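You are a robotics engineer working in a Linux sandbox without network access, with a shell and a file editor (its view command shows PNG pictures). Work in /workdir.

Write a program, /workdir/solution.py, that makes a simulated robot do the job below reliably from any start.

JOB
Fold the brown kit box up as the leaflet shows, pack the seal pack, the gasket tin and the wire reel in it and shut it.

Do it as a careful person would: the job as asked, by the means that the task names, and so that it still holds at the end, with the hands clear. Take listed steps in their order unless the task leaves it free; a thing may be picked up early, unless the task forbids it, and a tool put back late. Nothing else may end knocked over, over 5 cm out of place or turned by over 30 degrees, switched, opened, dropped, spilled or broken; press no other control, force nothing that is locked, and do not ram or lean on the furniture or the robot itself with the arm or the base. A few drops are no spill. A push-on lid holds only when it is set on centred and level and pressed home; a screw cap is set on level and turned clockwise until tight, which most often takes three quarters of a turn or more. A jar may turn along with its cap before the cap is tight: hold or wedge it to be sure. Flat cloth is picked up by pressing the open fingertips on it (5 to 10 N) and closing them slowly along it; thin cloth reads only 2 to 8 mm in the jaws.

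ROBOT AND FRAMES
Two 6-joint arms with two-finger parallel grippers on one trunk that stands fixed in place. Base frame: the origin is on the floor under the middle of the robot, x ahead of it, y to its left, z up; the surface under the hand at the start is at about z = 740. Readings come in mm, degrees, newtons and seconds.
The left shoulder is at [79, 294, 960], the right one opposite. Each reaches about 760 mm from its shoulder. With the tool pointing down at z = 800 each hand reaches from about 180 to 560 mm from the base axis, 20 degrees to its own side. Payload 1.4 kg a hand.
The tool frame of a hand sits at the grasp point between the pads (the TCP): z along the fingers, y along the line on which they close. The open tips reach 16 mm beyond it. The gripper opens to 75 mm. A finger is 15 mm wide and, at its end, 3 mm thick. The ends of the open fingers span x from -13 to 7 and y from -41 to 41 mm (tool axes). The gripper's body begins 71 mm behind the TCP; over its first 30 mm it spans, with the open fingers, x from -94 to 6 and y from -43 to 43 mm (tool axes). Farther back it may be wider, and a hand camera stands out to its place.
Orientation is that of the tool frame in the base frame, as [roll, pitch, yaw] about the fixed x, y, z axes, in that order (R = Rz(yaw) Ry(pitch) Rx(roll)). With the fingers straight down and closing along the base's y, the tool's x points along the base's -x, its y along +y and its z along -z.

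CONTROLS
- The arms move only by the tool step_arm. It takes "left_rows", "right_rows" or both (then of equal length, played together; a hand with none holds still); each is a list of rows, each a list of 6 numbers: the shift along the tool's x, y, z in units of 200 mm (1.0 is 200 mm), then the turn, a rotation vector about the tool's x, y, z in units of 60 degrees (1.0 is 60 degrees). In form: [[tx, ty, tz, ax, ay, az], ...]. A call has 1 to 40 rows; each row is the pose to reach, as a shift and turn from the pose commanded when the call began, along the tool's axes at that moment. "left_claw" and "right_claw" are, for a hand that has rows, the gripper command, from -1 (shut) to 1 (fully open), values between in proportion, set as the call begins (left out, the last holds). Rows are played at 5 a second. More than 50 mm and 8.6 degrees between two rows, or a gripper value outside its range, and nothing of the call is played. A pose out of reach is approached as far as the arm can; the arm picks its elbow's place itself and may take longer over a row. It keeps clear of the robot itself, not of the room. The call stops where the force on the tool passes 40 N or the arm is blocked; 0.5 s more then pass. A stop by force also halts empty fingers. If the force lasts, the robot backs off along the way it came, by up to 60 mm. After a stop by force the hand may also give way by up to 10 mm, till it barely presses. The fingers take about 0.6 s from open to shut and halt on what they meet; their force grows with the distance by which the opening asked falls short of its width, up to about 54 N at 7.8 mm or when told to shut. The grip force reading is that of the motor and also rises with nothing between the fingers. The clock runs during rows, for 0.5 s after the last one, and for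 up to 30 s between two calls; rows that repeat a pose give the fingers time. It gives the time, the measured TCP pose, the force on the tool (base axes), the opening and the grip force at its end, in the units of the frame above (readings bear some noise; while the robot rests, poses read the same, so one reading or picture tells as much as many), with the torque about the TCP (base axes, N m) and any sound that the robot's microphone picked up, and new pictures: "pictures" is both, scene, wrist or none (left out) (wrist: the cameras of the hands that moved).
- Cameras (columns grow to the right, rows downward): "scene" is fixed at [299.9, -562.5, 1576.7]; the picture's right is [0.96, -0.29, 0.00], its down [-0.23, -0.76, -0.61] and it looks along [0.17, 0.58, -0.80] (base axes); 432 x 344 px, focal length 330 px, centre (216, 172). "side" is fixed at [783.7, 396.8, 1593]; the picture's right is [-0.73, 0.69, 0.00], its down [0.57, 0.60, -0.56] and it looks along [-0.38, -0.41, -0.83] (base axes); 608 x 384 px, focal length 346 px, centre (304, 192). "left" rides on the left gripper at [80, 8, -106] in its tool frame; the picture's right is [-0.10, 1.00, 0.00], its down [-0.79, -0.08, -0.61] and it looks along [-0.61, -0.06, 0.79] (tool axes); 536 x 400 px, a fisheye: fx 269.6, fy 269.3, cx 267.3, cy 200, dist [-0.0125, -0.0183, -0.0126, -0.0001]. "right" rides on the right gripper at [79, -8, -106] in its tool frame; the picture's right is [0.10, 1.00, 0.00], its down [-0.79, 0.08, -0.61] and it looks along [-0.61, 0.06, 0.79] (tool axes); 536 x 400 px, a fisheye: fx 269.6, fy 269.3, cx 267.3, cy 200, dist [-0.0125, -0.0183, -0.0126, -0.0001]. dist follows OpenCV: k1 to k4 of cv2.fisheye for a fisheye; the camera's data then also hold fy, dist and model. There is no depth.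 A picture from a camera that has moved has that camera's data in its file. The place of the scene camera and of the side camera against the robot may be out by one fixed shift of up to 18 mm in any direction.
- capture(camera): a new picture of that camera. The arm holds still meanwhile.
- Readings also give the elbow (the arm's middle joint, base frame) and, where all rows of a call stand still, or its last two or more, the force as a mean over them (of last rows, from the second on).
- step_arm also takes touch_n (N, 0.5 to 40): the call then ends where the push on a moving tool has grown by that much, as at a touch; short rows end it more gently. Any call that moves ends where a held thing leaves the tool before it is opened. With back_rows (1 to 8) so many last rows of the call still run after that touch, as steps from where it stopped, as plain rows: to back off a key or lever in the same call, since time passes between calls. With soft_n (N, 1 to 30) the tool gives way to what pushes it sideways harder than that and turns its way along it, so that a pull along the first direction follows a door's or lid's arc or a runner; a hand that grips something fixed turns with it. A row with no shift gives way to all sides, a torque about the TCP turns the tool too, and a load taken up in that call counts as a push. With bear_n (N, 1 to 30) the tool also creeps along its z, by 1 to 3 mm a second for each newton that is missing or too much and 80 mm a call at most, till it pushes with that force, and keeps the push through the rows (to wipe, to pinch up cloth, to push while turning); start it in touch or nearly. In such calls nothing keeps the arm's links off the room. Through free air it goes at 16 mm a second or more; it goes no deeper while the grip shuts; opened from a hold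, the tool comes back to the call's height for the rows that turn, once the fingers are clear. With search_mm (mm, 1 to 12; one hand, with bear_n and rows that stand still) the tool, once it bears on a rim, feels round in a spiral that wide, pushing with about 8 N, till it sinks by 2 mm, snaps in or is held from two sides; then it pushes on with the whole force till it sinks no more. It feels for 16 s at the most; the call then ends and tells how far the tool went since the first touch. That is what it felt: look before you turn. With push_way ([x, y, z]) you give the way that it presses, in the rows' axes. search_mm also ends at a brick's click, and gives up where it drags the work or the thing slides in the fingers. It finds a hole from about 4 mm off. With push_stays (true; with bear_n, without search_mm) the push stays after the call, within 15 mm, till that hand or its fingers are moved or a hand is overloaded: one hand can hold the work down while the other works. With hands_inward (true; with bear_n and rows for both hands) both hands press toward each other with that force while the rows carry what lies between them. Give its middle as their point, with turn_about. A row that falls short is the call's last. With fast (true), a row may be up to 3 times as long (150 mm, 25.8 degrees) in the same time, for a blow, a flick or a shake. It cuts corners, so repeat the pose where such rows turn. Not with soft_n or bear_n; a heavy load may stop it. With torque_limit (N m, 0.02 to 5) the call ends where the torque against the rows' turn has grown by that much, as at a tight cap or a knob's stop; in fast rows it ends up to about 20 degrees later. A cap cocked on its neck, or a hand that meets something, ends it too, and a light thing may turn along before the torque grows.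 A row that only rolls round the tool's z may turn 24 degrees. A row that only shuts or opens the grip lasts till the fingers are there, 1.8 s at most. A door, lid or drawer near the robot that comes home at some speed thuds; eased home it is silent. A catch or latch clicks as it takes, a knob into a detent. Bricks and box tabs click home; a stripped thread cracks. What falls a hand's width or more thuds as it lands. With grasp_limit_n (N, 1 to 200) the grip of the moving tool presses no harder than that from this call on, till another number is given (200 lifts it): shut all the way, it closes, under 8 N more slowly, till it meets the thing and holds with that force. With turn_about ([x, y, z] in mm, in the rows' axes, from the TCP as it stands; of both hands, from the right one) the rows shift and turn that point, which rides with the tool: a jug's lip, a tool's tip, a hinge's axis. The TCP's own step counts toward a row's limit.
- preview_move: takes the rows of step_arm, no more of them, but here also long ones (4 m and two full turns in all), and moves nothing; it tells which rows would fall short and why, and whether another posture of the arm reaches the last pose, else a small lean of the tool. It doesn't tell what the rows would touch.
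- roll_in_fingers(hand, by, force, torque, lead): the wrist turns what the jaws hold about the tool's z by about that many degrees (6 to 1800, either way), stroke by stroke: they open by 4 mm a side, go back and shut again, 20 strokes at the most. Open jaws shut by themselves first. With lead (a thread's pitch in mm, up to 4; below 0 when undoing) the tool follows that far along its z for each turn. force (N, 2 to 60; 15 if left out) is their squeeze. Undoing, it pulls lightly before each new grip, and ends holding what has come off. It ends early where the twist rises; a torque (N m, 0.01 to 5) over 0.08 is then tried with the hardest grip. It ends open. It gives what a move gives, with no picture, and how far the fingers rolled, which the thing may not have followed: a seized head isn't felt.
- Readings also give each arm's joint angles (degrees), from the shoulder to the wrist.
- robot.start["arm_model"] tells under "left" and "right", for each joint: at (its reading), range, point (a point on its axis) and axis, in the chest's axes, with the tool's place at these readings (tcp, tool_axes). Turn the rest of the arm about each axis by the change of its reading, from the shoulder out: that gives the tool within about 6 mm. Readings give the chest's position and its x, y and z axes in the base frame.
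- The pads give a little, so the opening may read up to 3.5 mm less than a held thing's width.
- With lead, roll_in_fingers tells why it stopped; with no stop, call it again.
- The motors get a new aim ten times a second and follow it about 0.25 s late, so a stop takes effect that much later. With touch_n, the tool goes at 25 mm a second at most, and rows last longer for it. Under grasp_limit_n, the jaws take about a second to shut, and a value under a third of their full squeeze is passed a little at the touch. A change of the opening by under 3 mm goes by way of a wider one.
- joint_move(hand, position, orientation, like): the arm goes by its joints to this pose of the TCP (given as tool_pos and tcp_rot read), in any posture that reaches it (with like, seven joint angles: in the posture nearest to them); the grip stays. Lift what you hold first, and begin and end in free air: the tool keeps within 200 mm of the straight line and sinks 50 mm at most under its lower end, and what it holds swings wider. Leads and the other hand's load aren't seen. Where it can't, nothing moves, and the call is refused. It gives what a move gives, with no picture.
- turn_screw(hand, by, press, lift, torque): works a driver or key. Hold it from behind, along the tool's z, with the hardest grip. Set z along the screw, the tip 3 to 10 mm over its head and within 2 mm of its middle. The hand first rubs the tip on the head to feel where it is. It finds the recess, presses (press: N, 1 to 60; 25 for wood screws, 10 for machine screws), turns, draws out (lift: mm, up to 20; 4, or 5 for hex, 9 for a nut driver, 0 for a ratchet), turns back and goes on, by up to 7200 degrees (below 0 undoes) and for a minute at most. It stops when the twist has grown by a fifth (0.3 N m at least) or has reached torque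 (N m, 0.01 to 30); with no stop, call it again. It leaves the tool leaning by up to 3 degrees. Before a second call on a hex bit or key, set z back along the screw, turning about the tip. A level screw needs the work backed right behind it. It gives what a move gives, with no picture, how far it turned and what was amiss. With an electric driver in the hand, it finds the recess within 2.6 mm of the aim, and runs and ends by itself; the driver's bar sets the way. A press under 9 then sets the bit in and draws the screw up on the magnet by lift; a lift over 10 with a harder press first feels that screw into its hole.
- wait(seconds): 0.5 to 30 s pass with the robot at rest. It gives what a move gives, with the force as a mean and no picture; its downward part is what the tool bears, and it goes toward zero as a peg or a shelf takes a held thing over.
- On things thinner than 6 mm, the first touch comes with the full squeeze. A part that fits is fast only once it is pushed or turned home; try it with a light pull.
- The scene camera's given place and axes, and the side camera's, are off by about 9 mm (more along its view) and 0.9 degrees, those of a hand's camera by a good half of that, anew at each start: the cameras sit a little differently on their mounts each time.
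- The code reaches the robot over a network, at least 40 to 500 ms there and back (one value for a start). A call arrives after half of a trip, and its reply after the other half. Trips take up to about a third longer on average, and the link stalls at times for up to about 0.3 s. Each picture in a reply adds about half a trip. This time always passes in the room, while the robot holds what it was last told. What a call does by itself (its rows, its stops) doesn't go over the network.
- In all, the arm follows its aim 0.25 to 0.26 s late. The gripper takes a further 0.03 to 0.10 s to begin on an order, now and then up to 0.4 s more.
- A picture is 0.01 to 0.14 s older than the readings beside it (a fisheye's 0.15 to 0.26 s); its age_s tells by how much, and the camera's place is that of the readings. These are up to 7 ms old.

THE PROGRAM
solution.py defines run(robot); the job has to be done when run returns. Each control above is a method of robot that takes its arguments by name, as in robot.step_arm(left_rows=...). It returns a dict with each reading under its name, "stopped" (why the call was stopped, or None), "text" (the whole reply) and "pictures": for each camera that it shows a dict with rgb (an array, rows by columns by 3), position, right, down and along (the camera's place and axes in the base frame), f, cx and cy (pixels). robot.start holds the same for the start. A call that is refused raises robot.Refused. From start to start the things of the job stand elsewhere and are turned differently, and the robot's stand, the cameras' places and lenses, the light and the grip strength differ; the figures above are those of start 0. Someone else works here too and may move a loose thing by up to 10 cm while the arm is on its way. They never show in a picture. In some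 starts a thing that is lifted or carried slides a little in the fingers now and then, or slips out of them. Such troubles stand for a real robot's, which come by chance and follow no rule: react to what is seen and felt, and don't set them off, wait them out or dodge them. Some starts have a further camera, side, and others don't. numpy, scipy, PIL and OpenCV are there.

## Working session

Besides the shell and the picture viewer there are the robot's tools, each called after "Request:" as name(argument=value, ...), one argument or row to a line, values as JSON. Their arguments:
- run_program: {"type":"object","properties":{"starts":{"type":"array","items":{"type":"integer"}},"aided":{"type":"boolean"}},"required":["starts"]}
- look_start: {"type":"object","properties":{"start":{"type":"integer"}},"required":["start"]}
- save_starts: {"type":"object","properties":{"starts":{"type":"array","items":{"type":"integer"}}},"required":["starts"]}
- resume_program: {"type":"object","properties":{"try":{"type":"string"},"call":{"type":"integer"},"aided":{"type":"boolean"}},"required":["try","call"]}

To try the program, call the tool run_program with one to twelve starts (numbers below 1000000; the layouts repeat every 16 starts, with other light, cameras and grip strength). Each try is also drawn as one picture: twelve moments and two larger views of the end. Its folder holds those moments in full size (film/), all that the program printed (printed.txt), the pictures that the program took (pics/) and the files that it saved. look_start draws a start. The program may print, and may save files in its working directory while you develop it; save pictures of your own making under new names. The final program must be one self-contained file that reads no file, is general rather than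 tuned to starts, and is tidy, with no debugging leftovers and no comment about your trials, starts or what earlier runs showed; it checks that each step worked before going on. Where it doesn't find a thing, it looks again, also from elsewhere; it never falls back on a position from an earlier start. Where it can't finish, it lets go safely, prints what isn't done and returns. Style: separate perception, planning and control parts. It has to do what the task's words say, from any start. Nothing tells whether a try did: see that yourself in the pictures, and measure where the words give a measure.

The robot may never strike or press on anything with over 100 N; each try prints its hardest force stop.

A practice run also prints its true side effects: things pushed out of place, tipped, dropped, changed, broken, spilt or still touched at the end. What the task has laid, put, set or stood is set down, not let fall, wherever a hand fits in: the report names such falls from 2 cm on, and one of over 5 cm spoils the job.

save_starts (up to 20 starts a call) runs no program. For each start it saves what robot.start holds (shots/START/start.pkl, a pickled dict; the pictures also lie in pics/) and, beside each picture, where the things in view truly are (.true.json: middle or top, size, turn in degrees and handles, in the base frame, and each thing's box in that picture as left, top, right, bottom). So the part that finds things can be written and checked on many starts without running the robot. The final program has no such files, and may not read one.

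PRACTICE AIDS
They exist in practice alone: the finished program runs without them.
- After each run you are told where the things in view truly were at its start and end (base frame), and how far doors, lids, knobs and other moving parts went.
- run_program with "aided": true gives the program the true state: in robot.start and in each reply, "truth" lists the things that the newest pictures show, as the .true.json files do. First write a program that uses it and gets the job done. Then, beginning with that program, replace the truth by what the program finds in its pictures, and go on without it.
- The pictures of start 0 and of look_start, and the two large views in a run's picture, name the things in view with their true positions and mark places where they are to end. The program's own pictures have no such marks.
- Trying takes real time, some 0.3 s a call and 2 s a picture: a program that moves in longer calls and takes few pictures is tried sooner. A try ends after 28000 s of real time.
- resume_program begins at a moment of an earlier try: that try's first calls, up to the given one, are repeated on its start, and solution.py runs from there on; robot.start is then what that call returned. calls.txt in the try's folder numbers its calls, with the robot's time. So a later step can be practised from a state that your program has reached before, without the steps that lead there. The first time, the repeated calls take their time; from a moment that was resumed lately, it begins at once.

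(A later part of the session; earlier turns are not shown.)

```bash
cd /workdir; python3 -c "
import json,glob,pickle, numpy as np
acc={}
for i in range(16):
    T={}
    for f in glob.glob(f'shots/{i}/pics/*.true.json'):
        for t in json.load(open(f))['things']: T[t['name']]=t
    b=T['brown kit box']; c=np.array(b['centre'][:2]); 
    a=np.radians(b['yaw']-180); u=np.array([np.cos(a),np.sin(a)]); v=np.array([-u[1],u[0]])
    for n,t in T.items():
        if 'box' not in n: continue
        for k in ['centre','pivot','handles','top']:
            if k in t:
                p=np.array(t[k]).ravel()[:2]-c
                acc.setdefault((n,k),[]).append([p@u,p@v])
for k in sorted(acc): a=np.array(acc[k]); print(k,a.mean(0).round(1),a.std(0).round(1),len(a))
"
python3 -c "
from PIL import Image
im=Image.open('shots/10/pics/000_scene.png').crop((220,10,420,210)); im.resize((1200,1200),Image.LANCZOS).save('v/leaf.png')
ims=[Image.open(f'shots/{i}/pics/000_{c}.png') for i in (0,3,11) for c in ('left','right')]
W,H=ims[0].size
M=Image.new('RGB',(W*2,H*3))
for i,im in enumerate(ims): M.paste(im,((i%2)*W,(i//2)*H))
M.resize((W*3,H*9//2),Image.LANCZOS).save('v/wr.png')
"
```

```text
('brown kit box', 'centre') [0. 0.] [0. 0.] 16
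('brown kit box back wall', 'centre') [ 1.000e-01 -1.063e+02] [0.6 0.4] 16
('brown kit box back wall', 'pivot') [ -0.1 -81.5] [0.5 0.4] 16
('brown kit box front wall', 'centre') [-1.000e-01  1.063e+02] [0.7 0.5] 15
('brown kit box front wall', 'pivot') [-0.  81.6] [0.7 0.5] 15
('brown kit box inner wall', 'centre') [ -0.  161.5] [0.9 0.5] 12
('brown kit box inner wall', 'handles') [-1.000e-01  1.777e+02] [0.9 0.4] 12
('brown kit box inner wall', 'pivot') [ -0.2 137.4] [0.8 0.4] 12
('brown kit box inside', 'top') [-0.  -1.6] [0.4 0.5] 16
('brown kit box left back ear', 'centre') [ 111.  -105.5] [0.6 0.6] 7
('brown kit box left back ear', 'handles') [ 101.2 -126.6] [0.5 0.6] 7
('brown kit box left back ear', 'pivot') [111.7 -78.2] [0.6 0.7] 7
('brown kit box left front ear', 'centre') [111.  107.5] [0.6 0.5] 7
('brown kit box left front ear', 'handles') [101.  130.2] [0.7 0.6] 7
('brown kit box left front ear', 'pivot') [111.9  78.3] [0.3 0.6] 7
('brown kit box left lid wing', 'centre') [ 101.1 -210.3] [0.9 0.5] 6
('brown kit box left lid wing', 'handles') [ 115.  -221.6] [0.9 0.7] 6
('brown kit box left lid wing', 'pivot') [  82.1 -206.9] [0.9 0.5] 6
('brown kit box left side', 'centre') [ 1.11e+02 -1.00e-01] [0.3 0.2] 4
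('brown kit box left side', 'pivot') [86.3  0.1] [0.2 0.5] 4
('brown kit box lid', 'centre') [-2.000e-01 -2.072e+02] [1.1 0.4] 15
('brown kit box lid', 'pivot') [-1.000e-01 -1.305e+02] [0.9 0.4] 15
('brown kit box lid flap', 'centre') [   0.  -303.5] [1.4 0.3] 7
('brown kit box lid flap', 'handles') [ 1.000e-01 -3.164e+02] [1.5 0.4] 7
('brown kit box lid flap', 'pivot') [-1.000e-01 -2.834e+02] [1.2 0.5] 7
('brown kit box right back ear', 'centre') [-111.1 -105.7] [0.7 0.7] 16
('brown kit box right back ear', 'handles') [-106.7 -126.6] [0.8 0.6] 16
('brown kit box right back ear', 'pivot') [-111.7  -78.2] [0.5 0.6] 16
('brown kit box right front ear', 'centre') [-111.1  107.6] [0.7 0.5] 16
('brown kit box right front ear', 'handles') [-106.8  130.1] [0.6 0.6] 16
('brown kit box right front ear', 'pivot') [-111.8   78.2] [0.6 0.6] 16
('brown kit box right lid wing', 'centre') [-101.  -210.4] [1.  0.6] 16
('brown kit box right lid wing', 'handles') [-115.1 -221.7] [1.  0.7] 16
('brown kit box right lid wing', 'pivot') [ -82.1 -207.3] [1.1 0.5] 16
('brown kit box right side', 'centre') [-1.112e+02  1.000e-01] [0.4 0.7] 15
('brown kit box right side', 'pivot') [-86.6  -0. ] [0.4 0.6] 15
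('brown kit box wall top', 'centre') [ -0.2 134.2] [0.8 0.4] 13
('brown kit box wall top', 'pivot') [  0.  130.4] [0.5 0.5] 13
```

View /workdir/v/leaf.png

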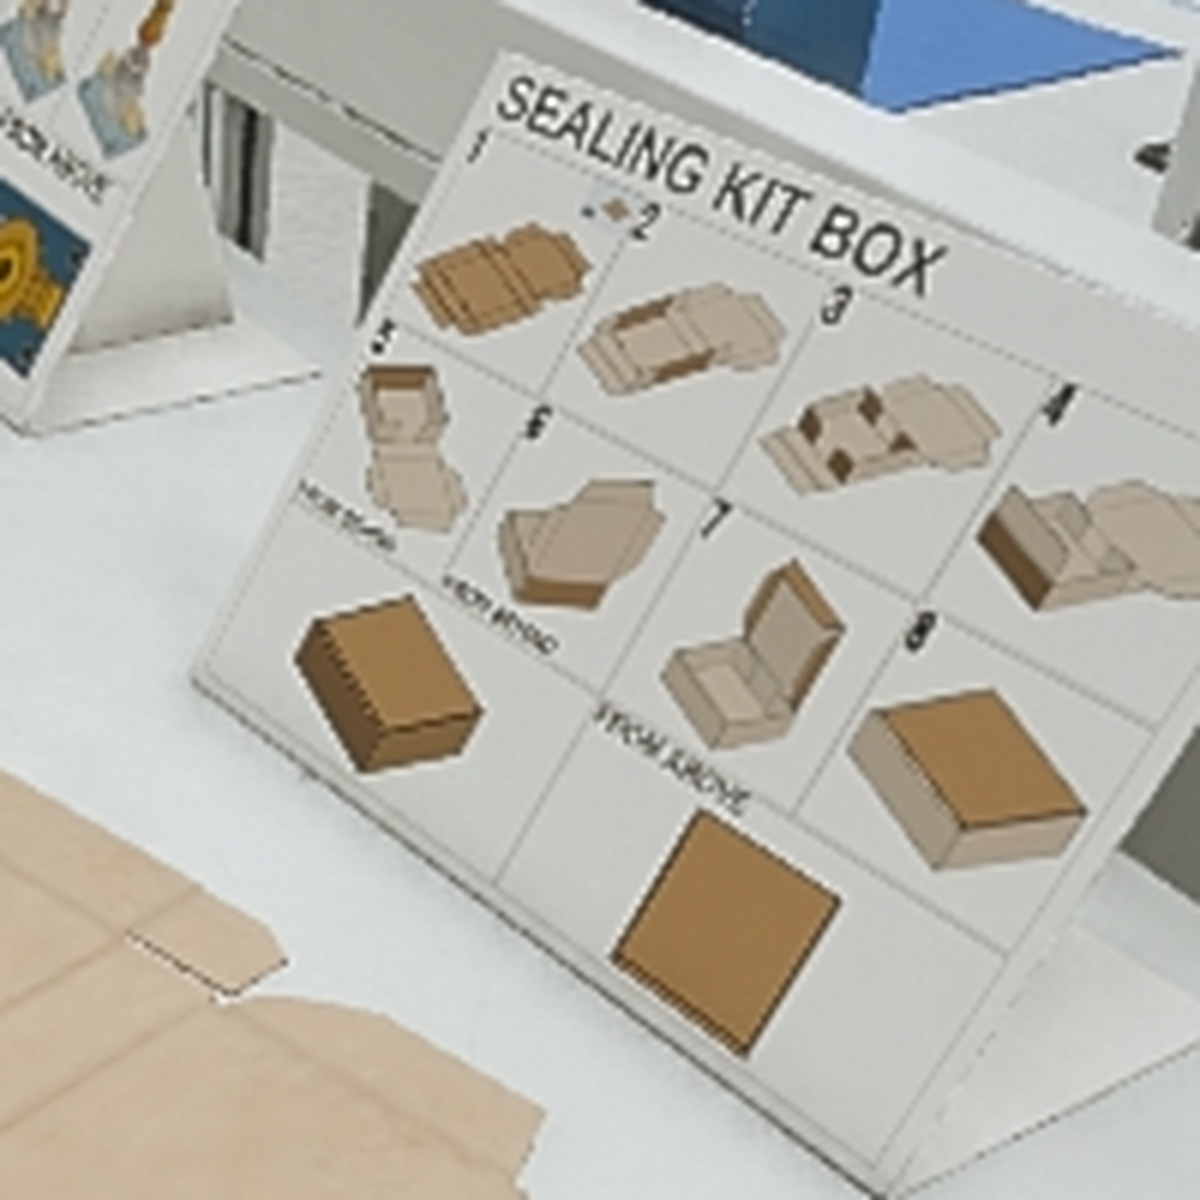

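View /workdir/v/wr.png

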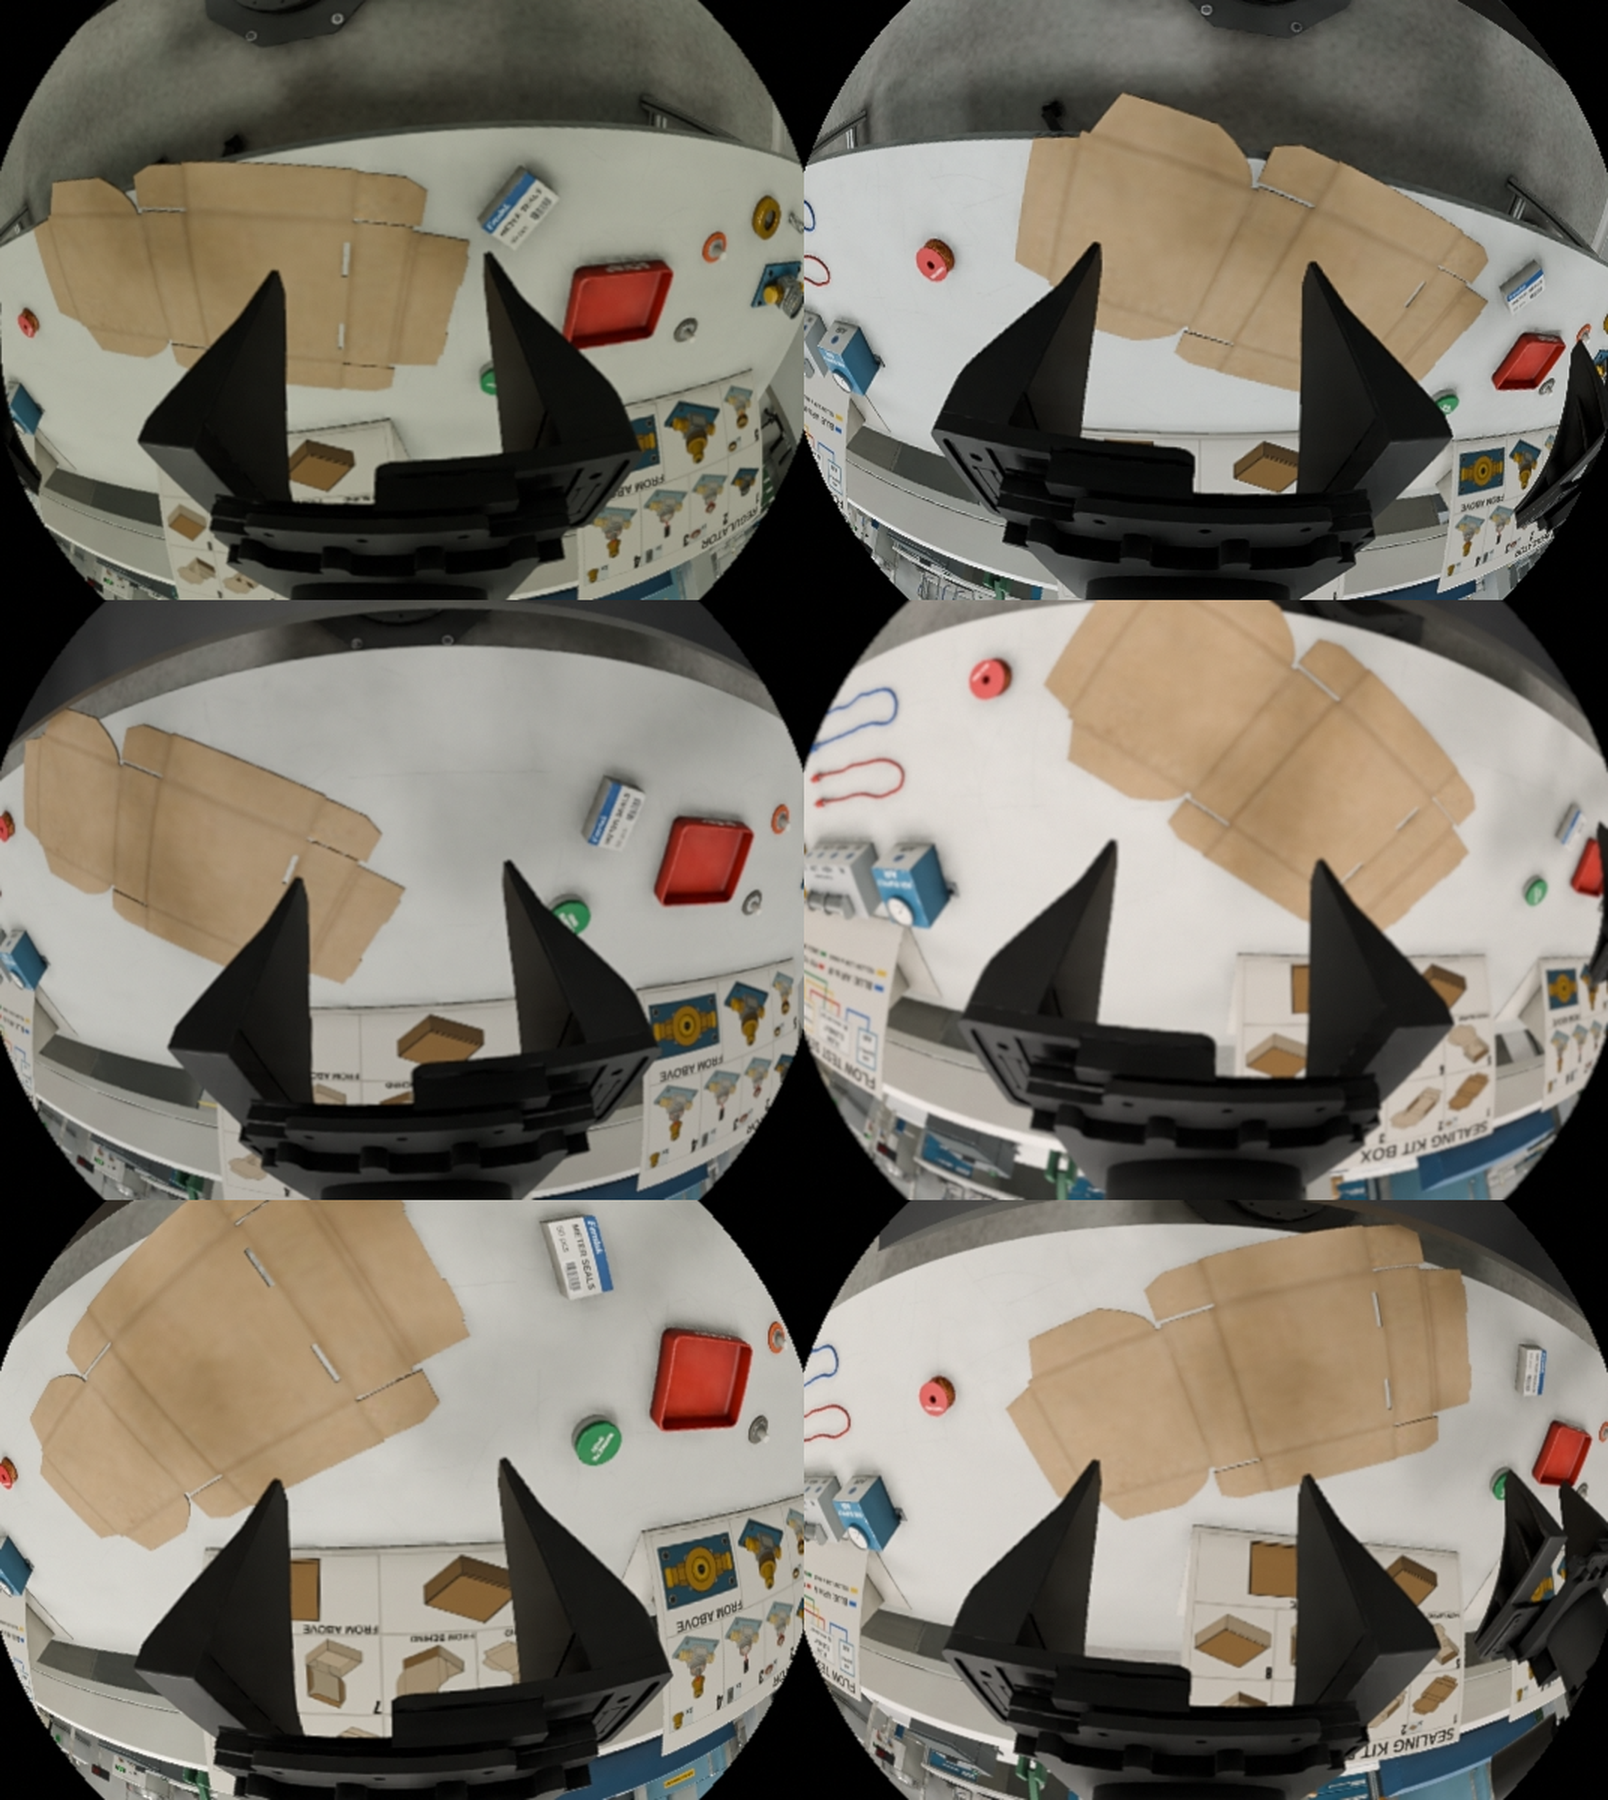

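```bash
mkdir -p /workdir/dev && cd /workdir && cat > dev/base.py <<'EOF'
import math, time, pickle, json
import numpy as np, cv2
from scipy.spatial.transform import Rotation as Rot
np.set_printoptions(precision=1, suppress=True, linewidth=160)
def unit(v): v=np.asarray(v,float); return v/np.linalg.norm(v)
def rpy(a): return Rot.from_euler('xyz',a,degrees=True).as_matrix()
def to_rpy(R): return Rot.from_matrix(R).as_euler('xyz',degrees=True)
def rot(axis,deg): return Rot.from_rotvec(unit(axis)*math.radians(deg)).as_matrix()
def axes(z,x):
    z=unit(z); x=np.asarray(x,float); x=unit(x-z*(x@z)); return np.column_stack([x,np.cross(z,x),z])
class Rig:
    def __init__(s,robot,cmd=None):
        s.r=robot; s.last=robot.start; s.truth={}; s.note(robot.start)
        s.cmd=cmd or {h:s.pose(h) for h in ('left','right')}
    def note(s,rep):
        s.last=rep
        tr=rep.get('truth')
        if tr:
            for t in (tr['things'] if isinstance(tr,dict) else tr): s.truth[t['name']]=t
        return rep
    def pose(s,h): return np.array(s.last[h+'_tool_pos'],float), rpy(s.last[h+'_tcp_rot'])
    def go(s,paths,claws={},speed=40,turn=8,hold=0,**kw):
        """paths: hand -> list of (p,R), same length"""
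        n=len(next(iter(paths.values()))); rows={h:[] for h in paths}; prev={h:s.cmd[h] for h in paths}
        for i in range(n):
            k=1
            for h in paths:
                p,R=paths[h][i]; p0,R0=prev[h]
                k=max(k,math.ceil(np.linalg.norm(np.array(p)-p0)/speed),math.ceil(np.degrees(Rot.from_matrix(R0.T@R).magnitude())/turn))
            for h in paths:
                p,R=paths[h][i]; p=np.array(p,float); p0,R0=prev[h]; w=Rot.from_matrix(R0.T@R).as_rotvec()
                for j in range(1,k+1): rows[h].append((p0+(p-p0)*j/k,R0@Rot.from_rotvec(w*j/k).as_matrix()))
                prev[h]=(p,R)
        for h in paths: rows[h]+= [rows[h][-1]]*hold
        N=len(rows[h])
        for a in range(0,N,40):
            args={}
            for h in paths:
                pc,Rc=s.cmd[h]
                args[h+'_rows']=[[*map(float,Rc.T@(p-pc)/200),*map(float,np.degrees(Rot.from_matrix(Rc.T@R).as_rotvec())/60)] for p,R in rows[h][a:a+40]]
                if h in claws: args[h+'_claw']=claws[h]
            k2=dict(kw)
            if a+40<N: k2.pop('pictures',None)
            rep=s.note(s.r.step_arm(**args,**k2))
            for h in paths: s.cmd[h]=rows[h][a:a+40][-1]
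            if rep['stopped']:
                print('STOP',rep['stopped'])
                for h in paths: s.cmd[h]=s.pose(h)
                break
        return rep
    def err(s,h):
        p,R=s.pose(h); pc,Rc=s.cmd[h]
        return f"{h[0]} p{p} dp{p-pc} dr{np.degrees(Rot.from_matrix(R@Rc.T).as_rotvec())} F{np.array(s.last[h+'_contact_force'])} w{s.last[h+'_gripper_width']}"
    def cap(s,c): return s.note(s.r.capture(camera=c))
    def angles(s):
        return ' '.join(f"{''.join(w[0] for w in n.split()[3:])}={t['now']:.0f}" for n,t in sorted(s.truth.items()) if 'now' in t)
EOF
cat > dev/e1.py <<'EOF'
def run(robot):
    g=Rig(robot); t0=time.time()
    print(robot.start.keys()); print(robot.start['truth'])
    D=axes([0,0,-1],[-1,0,0])
    # leaflet
    r=g.go({'left':[([430,120,930],axes([1,-0.1,-0.2],[0,0,-1]))],'right':[([300,-250,950],D)]},pictures='both')
    print(r['text']); print(g.err('left'),time.time()-t0)
    r=g.go({'left':[([330,200,950],D)]})
    print(g.err('left'),time.time()-t0)
    # look at the right gripper with the left camera
    g.go({'right':[([330,-40,900],D)],'left':[([280,140,900],axes([0,-1,-0.8],[0,-1,0]))]},pictures='wrist')
    print(g.err('left'),g.err('right'),time.time()-t0)
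    g.go({'right':[([330,-40,900],D)]},claws={'right':-1},hold=4)
    r=g.cap('left'); print(r['text'])
    g.go({'right':[([330,-40,900],axes([0,0,-1],[0,1,0]))]})
    g.cap('left'); g.cap('right')
    print(g.err('left'),g.err('right'),time.time()-t0)
    print(robot.preview_move(right_rows=[[-2,0,0,0,0,0]])['text'])
    import os; print(os.getcwd(), os.listdir('.'))
EOF
cat dev/base.py dev/e1.py > solution.py
```

```text
(no output)
```

Request:
run_program(
  starts=[12],
  aided=true,
)

```text
start 12: the program crashed; ended at 16 s after 8 calls; force stops 0; side effects: none; picture: runs/002_start12/film.png
truly, at the start (base frame, mm): brown kit box middle [424.0, 27.0, 741.0], turned -175.0 degrees; seal pack middle [353.0, 302.0, 750.0], turned 137.0 degrees; brown kit box inside top [425.0, 25.0, 743.0], turned -175.0 degrees; gasket tin middle [560.0, 323.0, 749.0], turned 17.0 degrees; wire reel middle [328.0, -395.0, 749.0], turned -145.0 degrees; brown kit box right back ear middle [322.0, -88.0, 741.0], turned to 0.0 degrees (shut 90.0, open 0.0); brown kit box right side middle [314.0, 18.0, 741.0], turned to 0.0 degrees (shut 90.0, open 0.0); diaphragm middle [370.0, 575.0, 751.0], turned -90.0 degrees; brown kit box right lid wing middle [341.0, -191.0, 741.0], turned to 0.0 degrees (shut 90.0, open 0.0); scrap tray middle [430.0, 435.0, 752.0], turned -90.0 degrees; brown kit box back wall middle [433.0, -79.0, 741.0], turned to -0.0 degrees (shut 90.0, open 0.0); ring nut middle [325.0, 670.0, 748.0], turned -90.0 degrees; brown kit box right front ear middle [305.0, 125.0, 741.0], turned to -0.0 degrees (shut 90.0, open 0.0); brown kit box lid middle [441.0, -180.0, 741.0], turned to 0.0 degrees (shut 90.0, open 0.0); brown kit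 box front wall middle [416.0, 133.0, 741.0], turned to -0.0 degrees (shut 90.0, open 0.0); torn diaphragm middle [500.0, 575.0, 751.0], turned -90.0 degrees
truly, at the end (base frame, mm): brown kit box middle [424.0, 27.0, 741.0], turned -175.0 degrees; seal pack middle [353.0, 302.0, 750.0], turned 137.0 degrees; brown kit box inside top [425.0, 25.0, 743.0], turned -175.0 degrees; gasket tin middle [560.0, 323.0, 749.0], turned 17.0 degrees; wire reel middle [328.0, -395.0, 749.0], turned -145.0 degrees; brown kit box right front ear middle [305.0, 125.0, 741.0], turned to -0.0 degrees (shut 90.0, open 0.0); brown kit box right back ear middle [322.0, -88.0, 741.0], turned to 0.0 degrees (shut 90.0, open 0.0); brown kit box right side middle [314.0, 18.0, 741.0], turned to 0.0 degrees (shut 90.0, open 0.0); brown kit box back wall middle [433.0, -79.0, 741.0], turned to -0.0 degrees (shut 90.0, open 0.0); brown kit box wall top middle [413.0, 161.0, 741.0], turned to -0.0 degrees (shut 90.0, open 0.0); brown kit box front wall middle [416.0, 133.0, 741.0], turned to -0.0 degrees (shut 90.0, open 0.0); brown kit box inner wall middle [411.0, 188.0, 741.0], turned to 0.0 degrees (shut 90.0, open 0.0); brown kit box right lid wing middle [341.0, -191.0, 741.0], turned to 0.0 degrees (shut 90.0, open 0.0); brown kit box lid middle [441.0, -180.0, 741.0], turned to 0.0 degrees (shut 90.0, open 0.0); brown kit box left back ear middle [544.0, -69.0, 741.0], turned to 0.0 degrees (shut 90.0, open 0.0); brown kit box left side middle [535.0, 36.0, 741.0], turned to 0.0 degrees (shut 90.0, open 0.0)
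truly, parts that move: brown kit box right back ear turns from 90 (shut) to 0 (open) degrees: 0 at the start, 0 to 0 on the way, 0 at the end; brown kit box right side turns from 90 (shut) to 0 (open) degrees: 0 at the start, 0 to 0 on the way, 0 at the end; brown kit box right lid wing turns from 90 (shut) to 0 (open) degrees: 0 at the start, 0 to 0 on the way, 0 at the end; brown kit box back wall turns from 90 (shut) to 0 (open) degrees: -0 at the start, -0 to -0 on the way, -0 at the end; brown kit box right front ear turns from 90 (shut) to 0 (open) degrees: -0 at the start, -0 to -0 on the way, -0 at the end; brown kit box lid turns from 90 (shut) to 0 (open) degrees: 0 at the start, 0 to 0 on the way, 0 at the end; brown kit box front wall turns from 90 (shut) to 0 (open) degrees: -0 at the start, -0 to -0 on the way, -0 at the end; brown kit box wall top turns from 90 (shut) to 0 (open) degrees: -0 at the start, -0 to -0 on the way, -0 at the end
08, 0.0], 'pivot': [307.0, 96.0, 741.0], 'now': -0.0, 'shut_open': [90.0, 0.0]}, {'name': 'brown kit box lid', 'centre': [441.0, -180.0, 741.0], 'moves': 'turns', 'axis': [-1.0, -0.08, 0.0], 'pivot': [435.0, -103.0, 741.0], 'now': 0.0, 'shut_open': [90.0, 0.0]}, {'name': 'brown kit box front wall', 'centre': [416.0, 133.0, 741.0], 'moves': 'turns', 'axis': [1.0, 0.08, 0.0], 'pivot': [418.0, 108.0, 741.0], 'now': -0.0, 'shut_open': [90.0, 0.0]}, {'name': 'torn diaphragm', 'centre': [500.0, 575.0, 751.0], 'size': [42.0, 42.0, 23.0], 'yaw': -90.0, 'tilt': 0, 'foot_top_z': [740.0, 763.0]}]
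clock: 2.9
left_tool_pos: [430.3, 122.1, 928.5]
left_tcp_rot: [-179.5, 78.6, 174.9]
left_contact_force: [-2.0, 0.9, 0.8]
left_wrist_torque: [0.0, 0.04, 0.0]
left_gripper_width: 75.2
left_gripper_force: 0.0
left_joint angles: [36.9, 5.8, 0.0, 150.8, -53.2, 120.6, 7.0]
left_elbow: [99.3, 271.8, 1221.5]
right_tool_pos: [300.1, -249.8, 949.5]
right_tcp_rot: [-179.7, -0.3, -179.9]
right_contact_force: [-1.3, 1.0, 0.4]
right_wrist_torque: [-0.02, -0.03, -0.03]
right_gripper_width: 74.9
right_gripper_force: 0.0
right_joint angles: [10.2, 4.4, 0.0, 107.1, 68.9, 90.2, 10.0]
right_elbow: [99.8, -291.9, 1226.5]
left joints allow a turn about the tool's z of: [120.0, -110.0]
right joints allow a turn about the tool's z of: [110.0, -130.0]
chest position: [-0.0, -0.2, 960.1]
chest axes: [[1.0, 0.0, 0.0], [0.0, 1.0, 0.0], [0.0, 0.0, 1.0]]
l p[430.3 122.1 928.5] dp[ 0.3  2.1 -1.5] dr[-0.1  0.2  0.1] F[-2.   0.9  0.8] w75.2 5.7544264793396
l p[329.4 199.9 951.2] dp[-0.6 -0.1  1.2] dr[ 0.  -0.1 -0. ] F[-2.4  0.3 -0.1] w75.2 7.84697413444519
l p[280.9 140.4 899.6] dp[ 0.9  0.4 -0.4] dr[ 0.5 -0.  -0.2] F[ 0.2  1.  -0.1] w75.2 r p[329.6 -41.4 900.7] dp[-0.4 -1.4  0.7] dr[ 0.2 -0.1  0.1] F[-2.  -1.6 -0.6] w74.9 12.607374906539917
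taken
Traceback (most recent call last):
  File "solution.py", line 73, in run
    print(g.err('left'),g.err('right'),time.time()-t0)
          ~~~~~^^^^^^^^
  File "solution.py", line 52, in err
    p,R=s.pose(h); pc,Rc=s.cmd[h]
        ~~~~~~^^^
  File "solution.py", line 21, in pose
    def pose(s,h): return np.array(s.last[h+'_tool_pos'],float), rpy(s.last[h+'_tcp_rot'])
                                   ~~~~~~^^^^^^^^^^^^^^^
KeyError: 'left_tool_pos'
```

```bash
cd /workdir; ls -R runs/002_start12; cat runs/002_start12/calls.txt | cut -c1-200; tail -8 runs/002_start12/printed.txt | cut -c1-300
cat > dev/mont.py <<'EOF'
import sys
from PIL import Image
# usage: mont.py out cols scale files... (file may have :x0,y0,x1,y1)
out,cols,sc=sys.argv[1],int(sys.argv[2]),float(sys.argv[3]); ims=[]
for f in sys.argv[4:]:
    f,*c=f.split(':'); im=Image.open(f).convert('RGB')
    if c: im=im.crop(tuple(map(int,c[0].split(','))))
    ims.append(im.resize((int(im.width*sc),int(im.height*sc)),Image.LANCZOS))
W=max(i.width for i in ims); H=max(i.height for i in ims)
M=Image.new('RGB',(W*cols,H*((len(ims)+cols-1)//cols)))
for i,im in enumerate(ims): M.paste(im,((i%cols)*W,(i//cols)*H))
M.save(out)
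EOF
python3 dev/mont.py v/a.png 2 1.4 $(ls runs/002_start12/pics/*left.png | tail -4)
```

```text
runs/002_start12:
calls.txt
film
film.png
pics
printed.txt
solution.py

runs/002_start12/film:
00_0s.png
01_0s.png
02_3s.png
03_3s.png
04_3s.png
05_10s.png
06_10s.png
07_15s.png
08_15s.png
09_15s.png
10_16s.png
11_16s.png

runs/002_start12/pics:
000_left.json
000_left.png
000_right.json
000_right.png
000_scene.json
000_scene.png
000_side.json
000_side.png
001_left.json
001_left.png
001_right.json
001_right.png
001_scene.json
001_scene.png
003_left.json
003_left.png
003_right.json
003_right.png
006_left.json
006_left.png
009_left.json
009_left.png
010_right.json
010_right.png
1 2.9 s step_arm
2 6.1 s step_arm
3 9.4 s step_arm
4 11.8 s step_arm
5 12.0 s capture
6 15.3 s step_arm
7 15.5 s capture
8 15.8 s capture
          ~~~~~^^^^^^^^
  File "solution.py", line 52, in err
    p,R=s.pose(h); pc,Rc=s.cmd[h]
        ~~~~~~^^^
  File "solution.py", line 21, in pose
    def pose(s,h): return np.array(s.last[h+'_tool_pos'],float), rpy(s.last[h+'_tcp_rot'])
                                   ~~~~~~^^^^^^^^^^^^^^^
KeyError: 'left_tool_pos'
```

View /workdir/v/a.png

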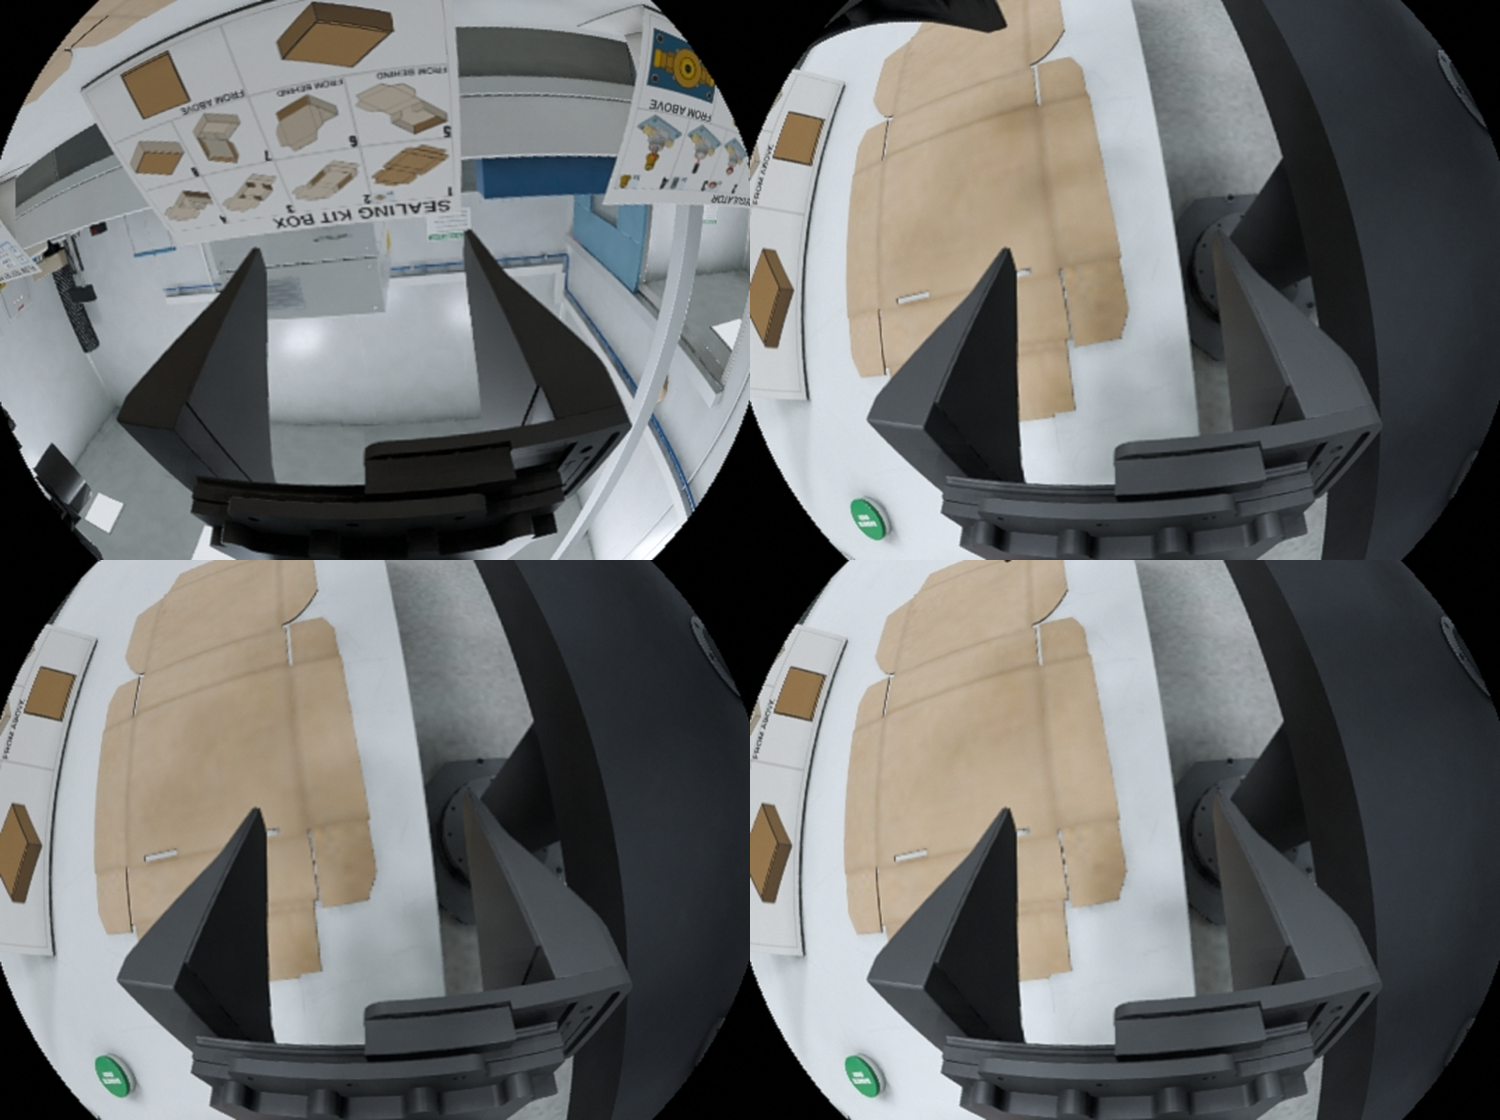

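```bash
cd /workdir && sed -i 's/    def cap(s,c): return s.note(s.r.capture(camera=c))/    def cap(s,c):\n        l=s.last; r=s.note(s.r.capture(camera=c)); s.last=l; return r/' dev/base.py && cat > dev/kin.py <<'EOF'
def rodr(a,t):
    K=np.array([[0,-a[2],a[1]],[a[2],0,-a[0]],[-a[1],a[0],0]])
    return np.eye(3)+math.sin(t)*K+(1-math.cos(t))*K@K
class Kin:
    def __init__(s,start,h):
        m=start['arm_model'][h]; s.ix=[i for i in range(7) if np.linalg.norm(m['axis'][i])>0.5]
        C=np.array(start['chest axes']).T; c=np.array(start['chest position'])
        s.at=np.array(m['at'])[s.ix]; s.rng=np.array(m['range'])[s.ix]
        s.pt=np.array(m['point'])[s.ix]@C.T+c; s.ax=np.array([unit(C@np.array(m['axis'][i])) for i in s.ix])
        s.tcp=C@np.array(m['tcp'])+c; s.R0=Rot.from_matrix(C@np.array(m['tool_axes']).T).as_matrix()
    def chain(s,q):
        R=np.eye(3); t=np.zeros(3); P=[]; A=[]
        for i in range(6):
            p=R@s.pt[i]+t; a=R@s.ax[i]; P.append(p); A.append(a)
            Q=rodr(a,math.radians(q[i]-s.at[i])); R=Q@R; t=Q@(t-p)+p
        return R@s.tcp+t,R@s.R0,np.array(P),np.array(A)
    def ik(s,p,R,q=None):
        q=np.array(s.at if q is None else q,float)
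        for it in range(60):
            pp,RR,P,A=s.chain(q)
            e=np.r_[p-pp,200*Rot.from_matrix(R@RR.T).as_rotvec()]
            if np.linalg.norm(e)<0.05: break
            J=np.vstack([np.cross(A,pp-P).T,200*A.T])
            d=np.degrees(np.linalg.solve(J.T@J+30*np.eye(6),J.T@e)); d*=min(1,25/np.abs(d).max())
            q=np.clip(q+d,s.rng[:,0],s.rng[:,1])
        return q,np.linalg.norm(e)
EOF
cat > dev/e2.py <<'EOF'
def run(robot):
    g=Rig(robot); t0=time.time(); K={h:Kin(robot.start,h) for h in ('left','right')}
    D=axes([0,0,-1],[-1,0,0]); log=[]
    b=g.truth['brown kit box']; c=np.array(b['centre'])
    rng=np.random.default_rng(1)
    park={'left':([250,380,980],D),'right':([250,-380,980],D)}
    g.go({h:[park[h]] for h in park})
    for h,sg in (('left',1),('right',-1)):
        n=0
        while n<16:
            p=c+[rng.uniform(-120,80),rng.uniform(-110,110),rng.uniform(50,170)]
            z=unit([rng.uniform(-.2,.6),-sg*rng.uniform(-.2,1.0),-1]); a=np.radians(rng.uniform(-100,100))
            rad=unit(np.r_[p[:2]-[60,300*sg],0]); R=axes(z,rot([0,0,1],np.degrees(a))@-rad)
            q,e=K[h].ik(p,R)
            if e>0.1 or (q-K[h].rng[:,0]).min()<6 or (K[h].rng[:,1]-q).min()<6: continue
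            cam=p+R@[80,0,-106]; al=R@[-.61,0,.79]
            if al[2]>-0.5: continue
            hit=cam+al*(741-cam[2])/al[2]
            if np.linalg.norm((hit-c)[:2]*[1,0.7])>110: continue
            n+=1
            r=g.go({h:[(p,R)]},hold=2,speed=45,turn=8.4); print(g.err(h),q)
            pic=g.cap(h)['pictures'][h]
            log.append((h,{k:v for k,v in r.items() if k!='pictures'},pic))
        g.go({h:[park[h]]})
    pickle.dump((robot.start,log),open('calib.pkl','wb'))
    log=[]
    if c[0]==424:
      for cl in (1,-1):
       for x in ([-1,0,0],[0,1,0]):
        r=g.go({'right':[([330,-40,900],axes([0,0,-1],x))],'left':[([330,130,1010],axes([0,-1,0.5],[0,0,1]))] if 0 else [([330,120,860],axes([0,-.62,-.78],[0,0,-1]))]},claws={'right':cl},hold=4,pictures='wrist')
        print(g.err('left'),g.err('right'))
        log.append(r)
      pickle.dump(log,open('grip.pkl','wb'))
    print(time.time()-t0)
EOF
python3 - <<'EOF'
exec(open('/workdir/dev/base.py').read()); exec(open('/workdir/dev/kin.py').read())
s=pickle.load(open('/workdir/shots/12/start.pkl','rb')); k=Kin(s,'left')
print(k.ik(np.array([330,120,860.]),axes([0,-.62,-.78],[0,0,-1])))
print(k.ik(np.array([330,120,860.]),axes([0,-.5,-.86],[0,1,0])))
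print(k.ik(np.array([430,120,930]),axes([1,-0.1,-0.2],[0,0,-1])))
EOF
cat dev/base.py dev/kin.py dev/e2.py > solution.py
```

```text
(array([ 22.3,   7.9, 127.7,  27.6,  54.8, -62.4]), np.float64(0.0001100886065541905))
(array([ 26.4,   9.3, 123.6,  32.5,  63.2, -60.1]), np.float64(0.0001218077831959913))
(array([ 37.3,   5.7, 150.6, -53.2, 120.9,   6.8]), np.float64(0.03645811019190284))
```

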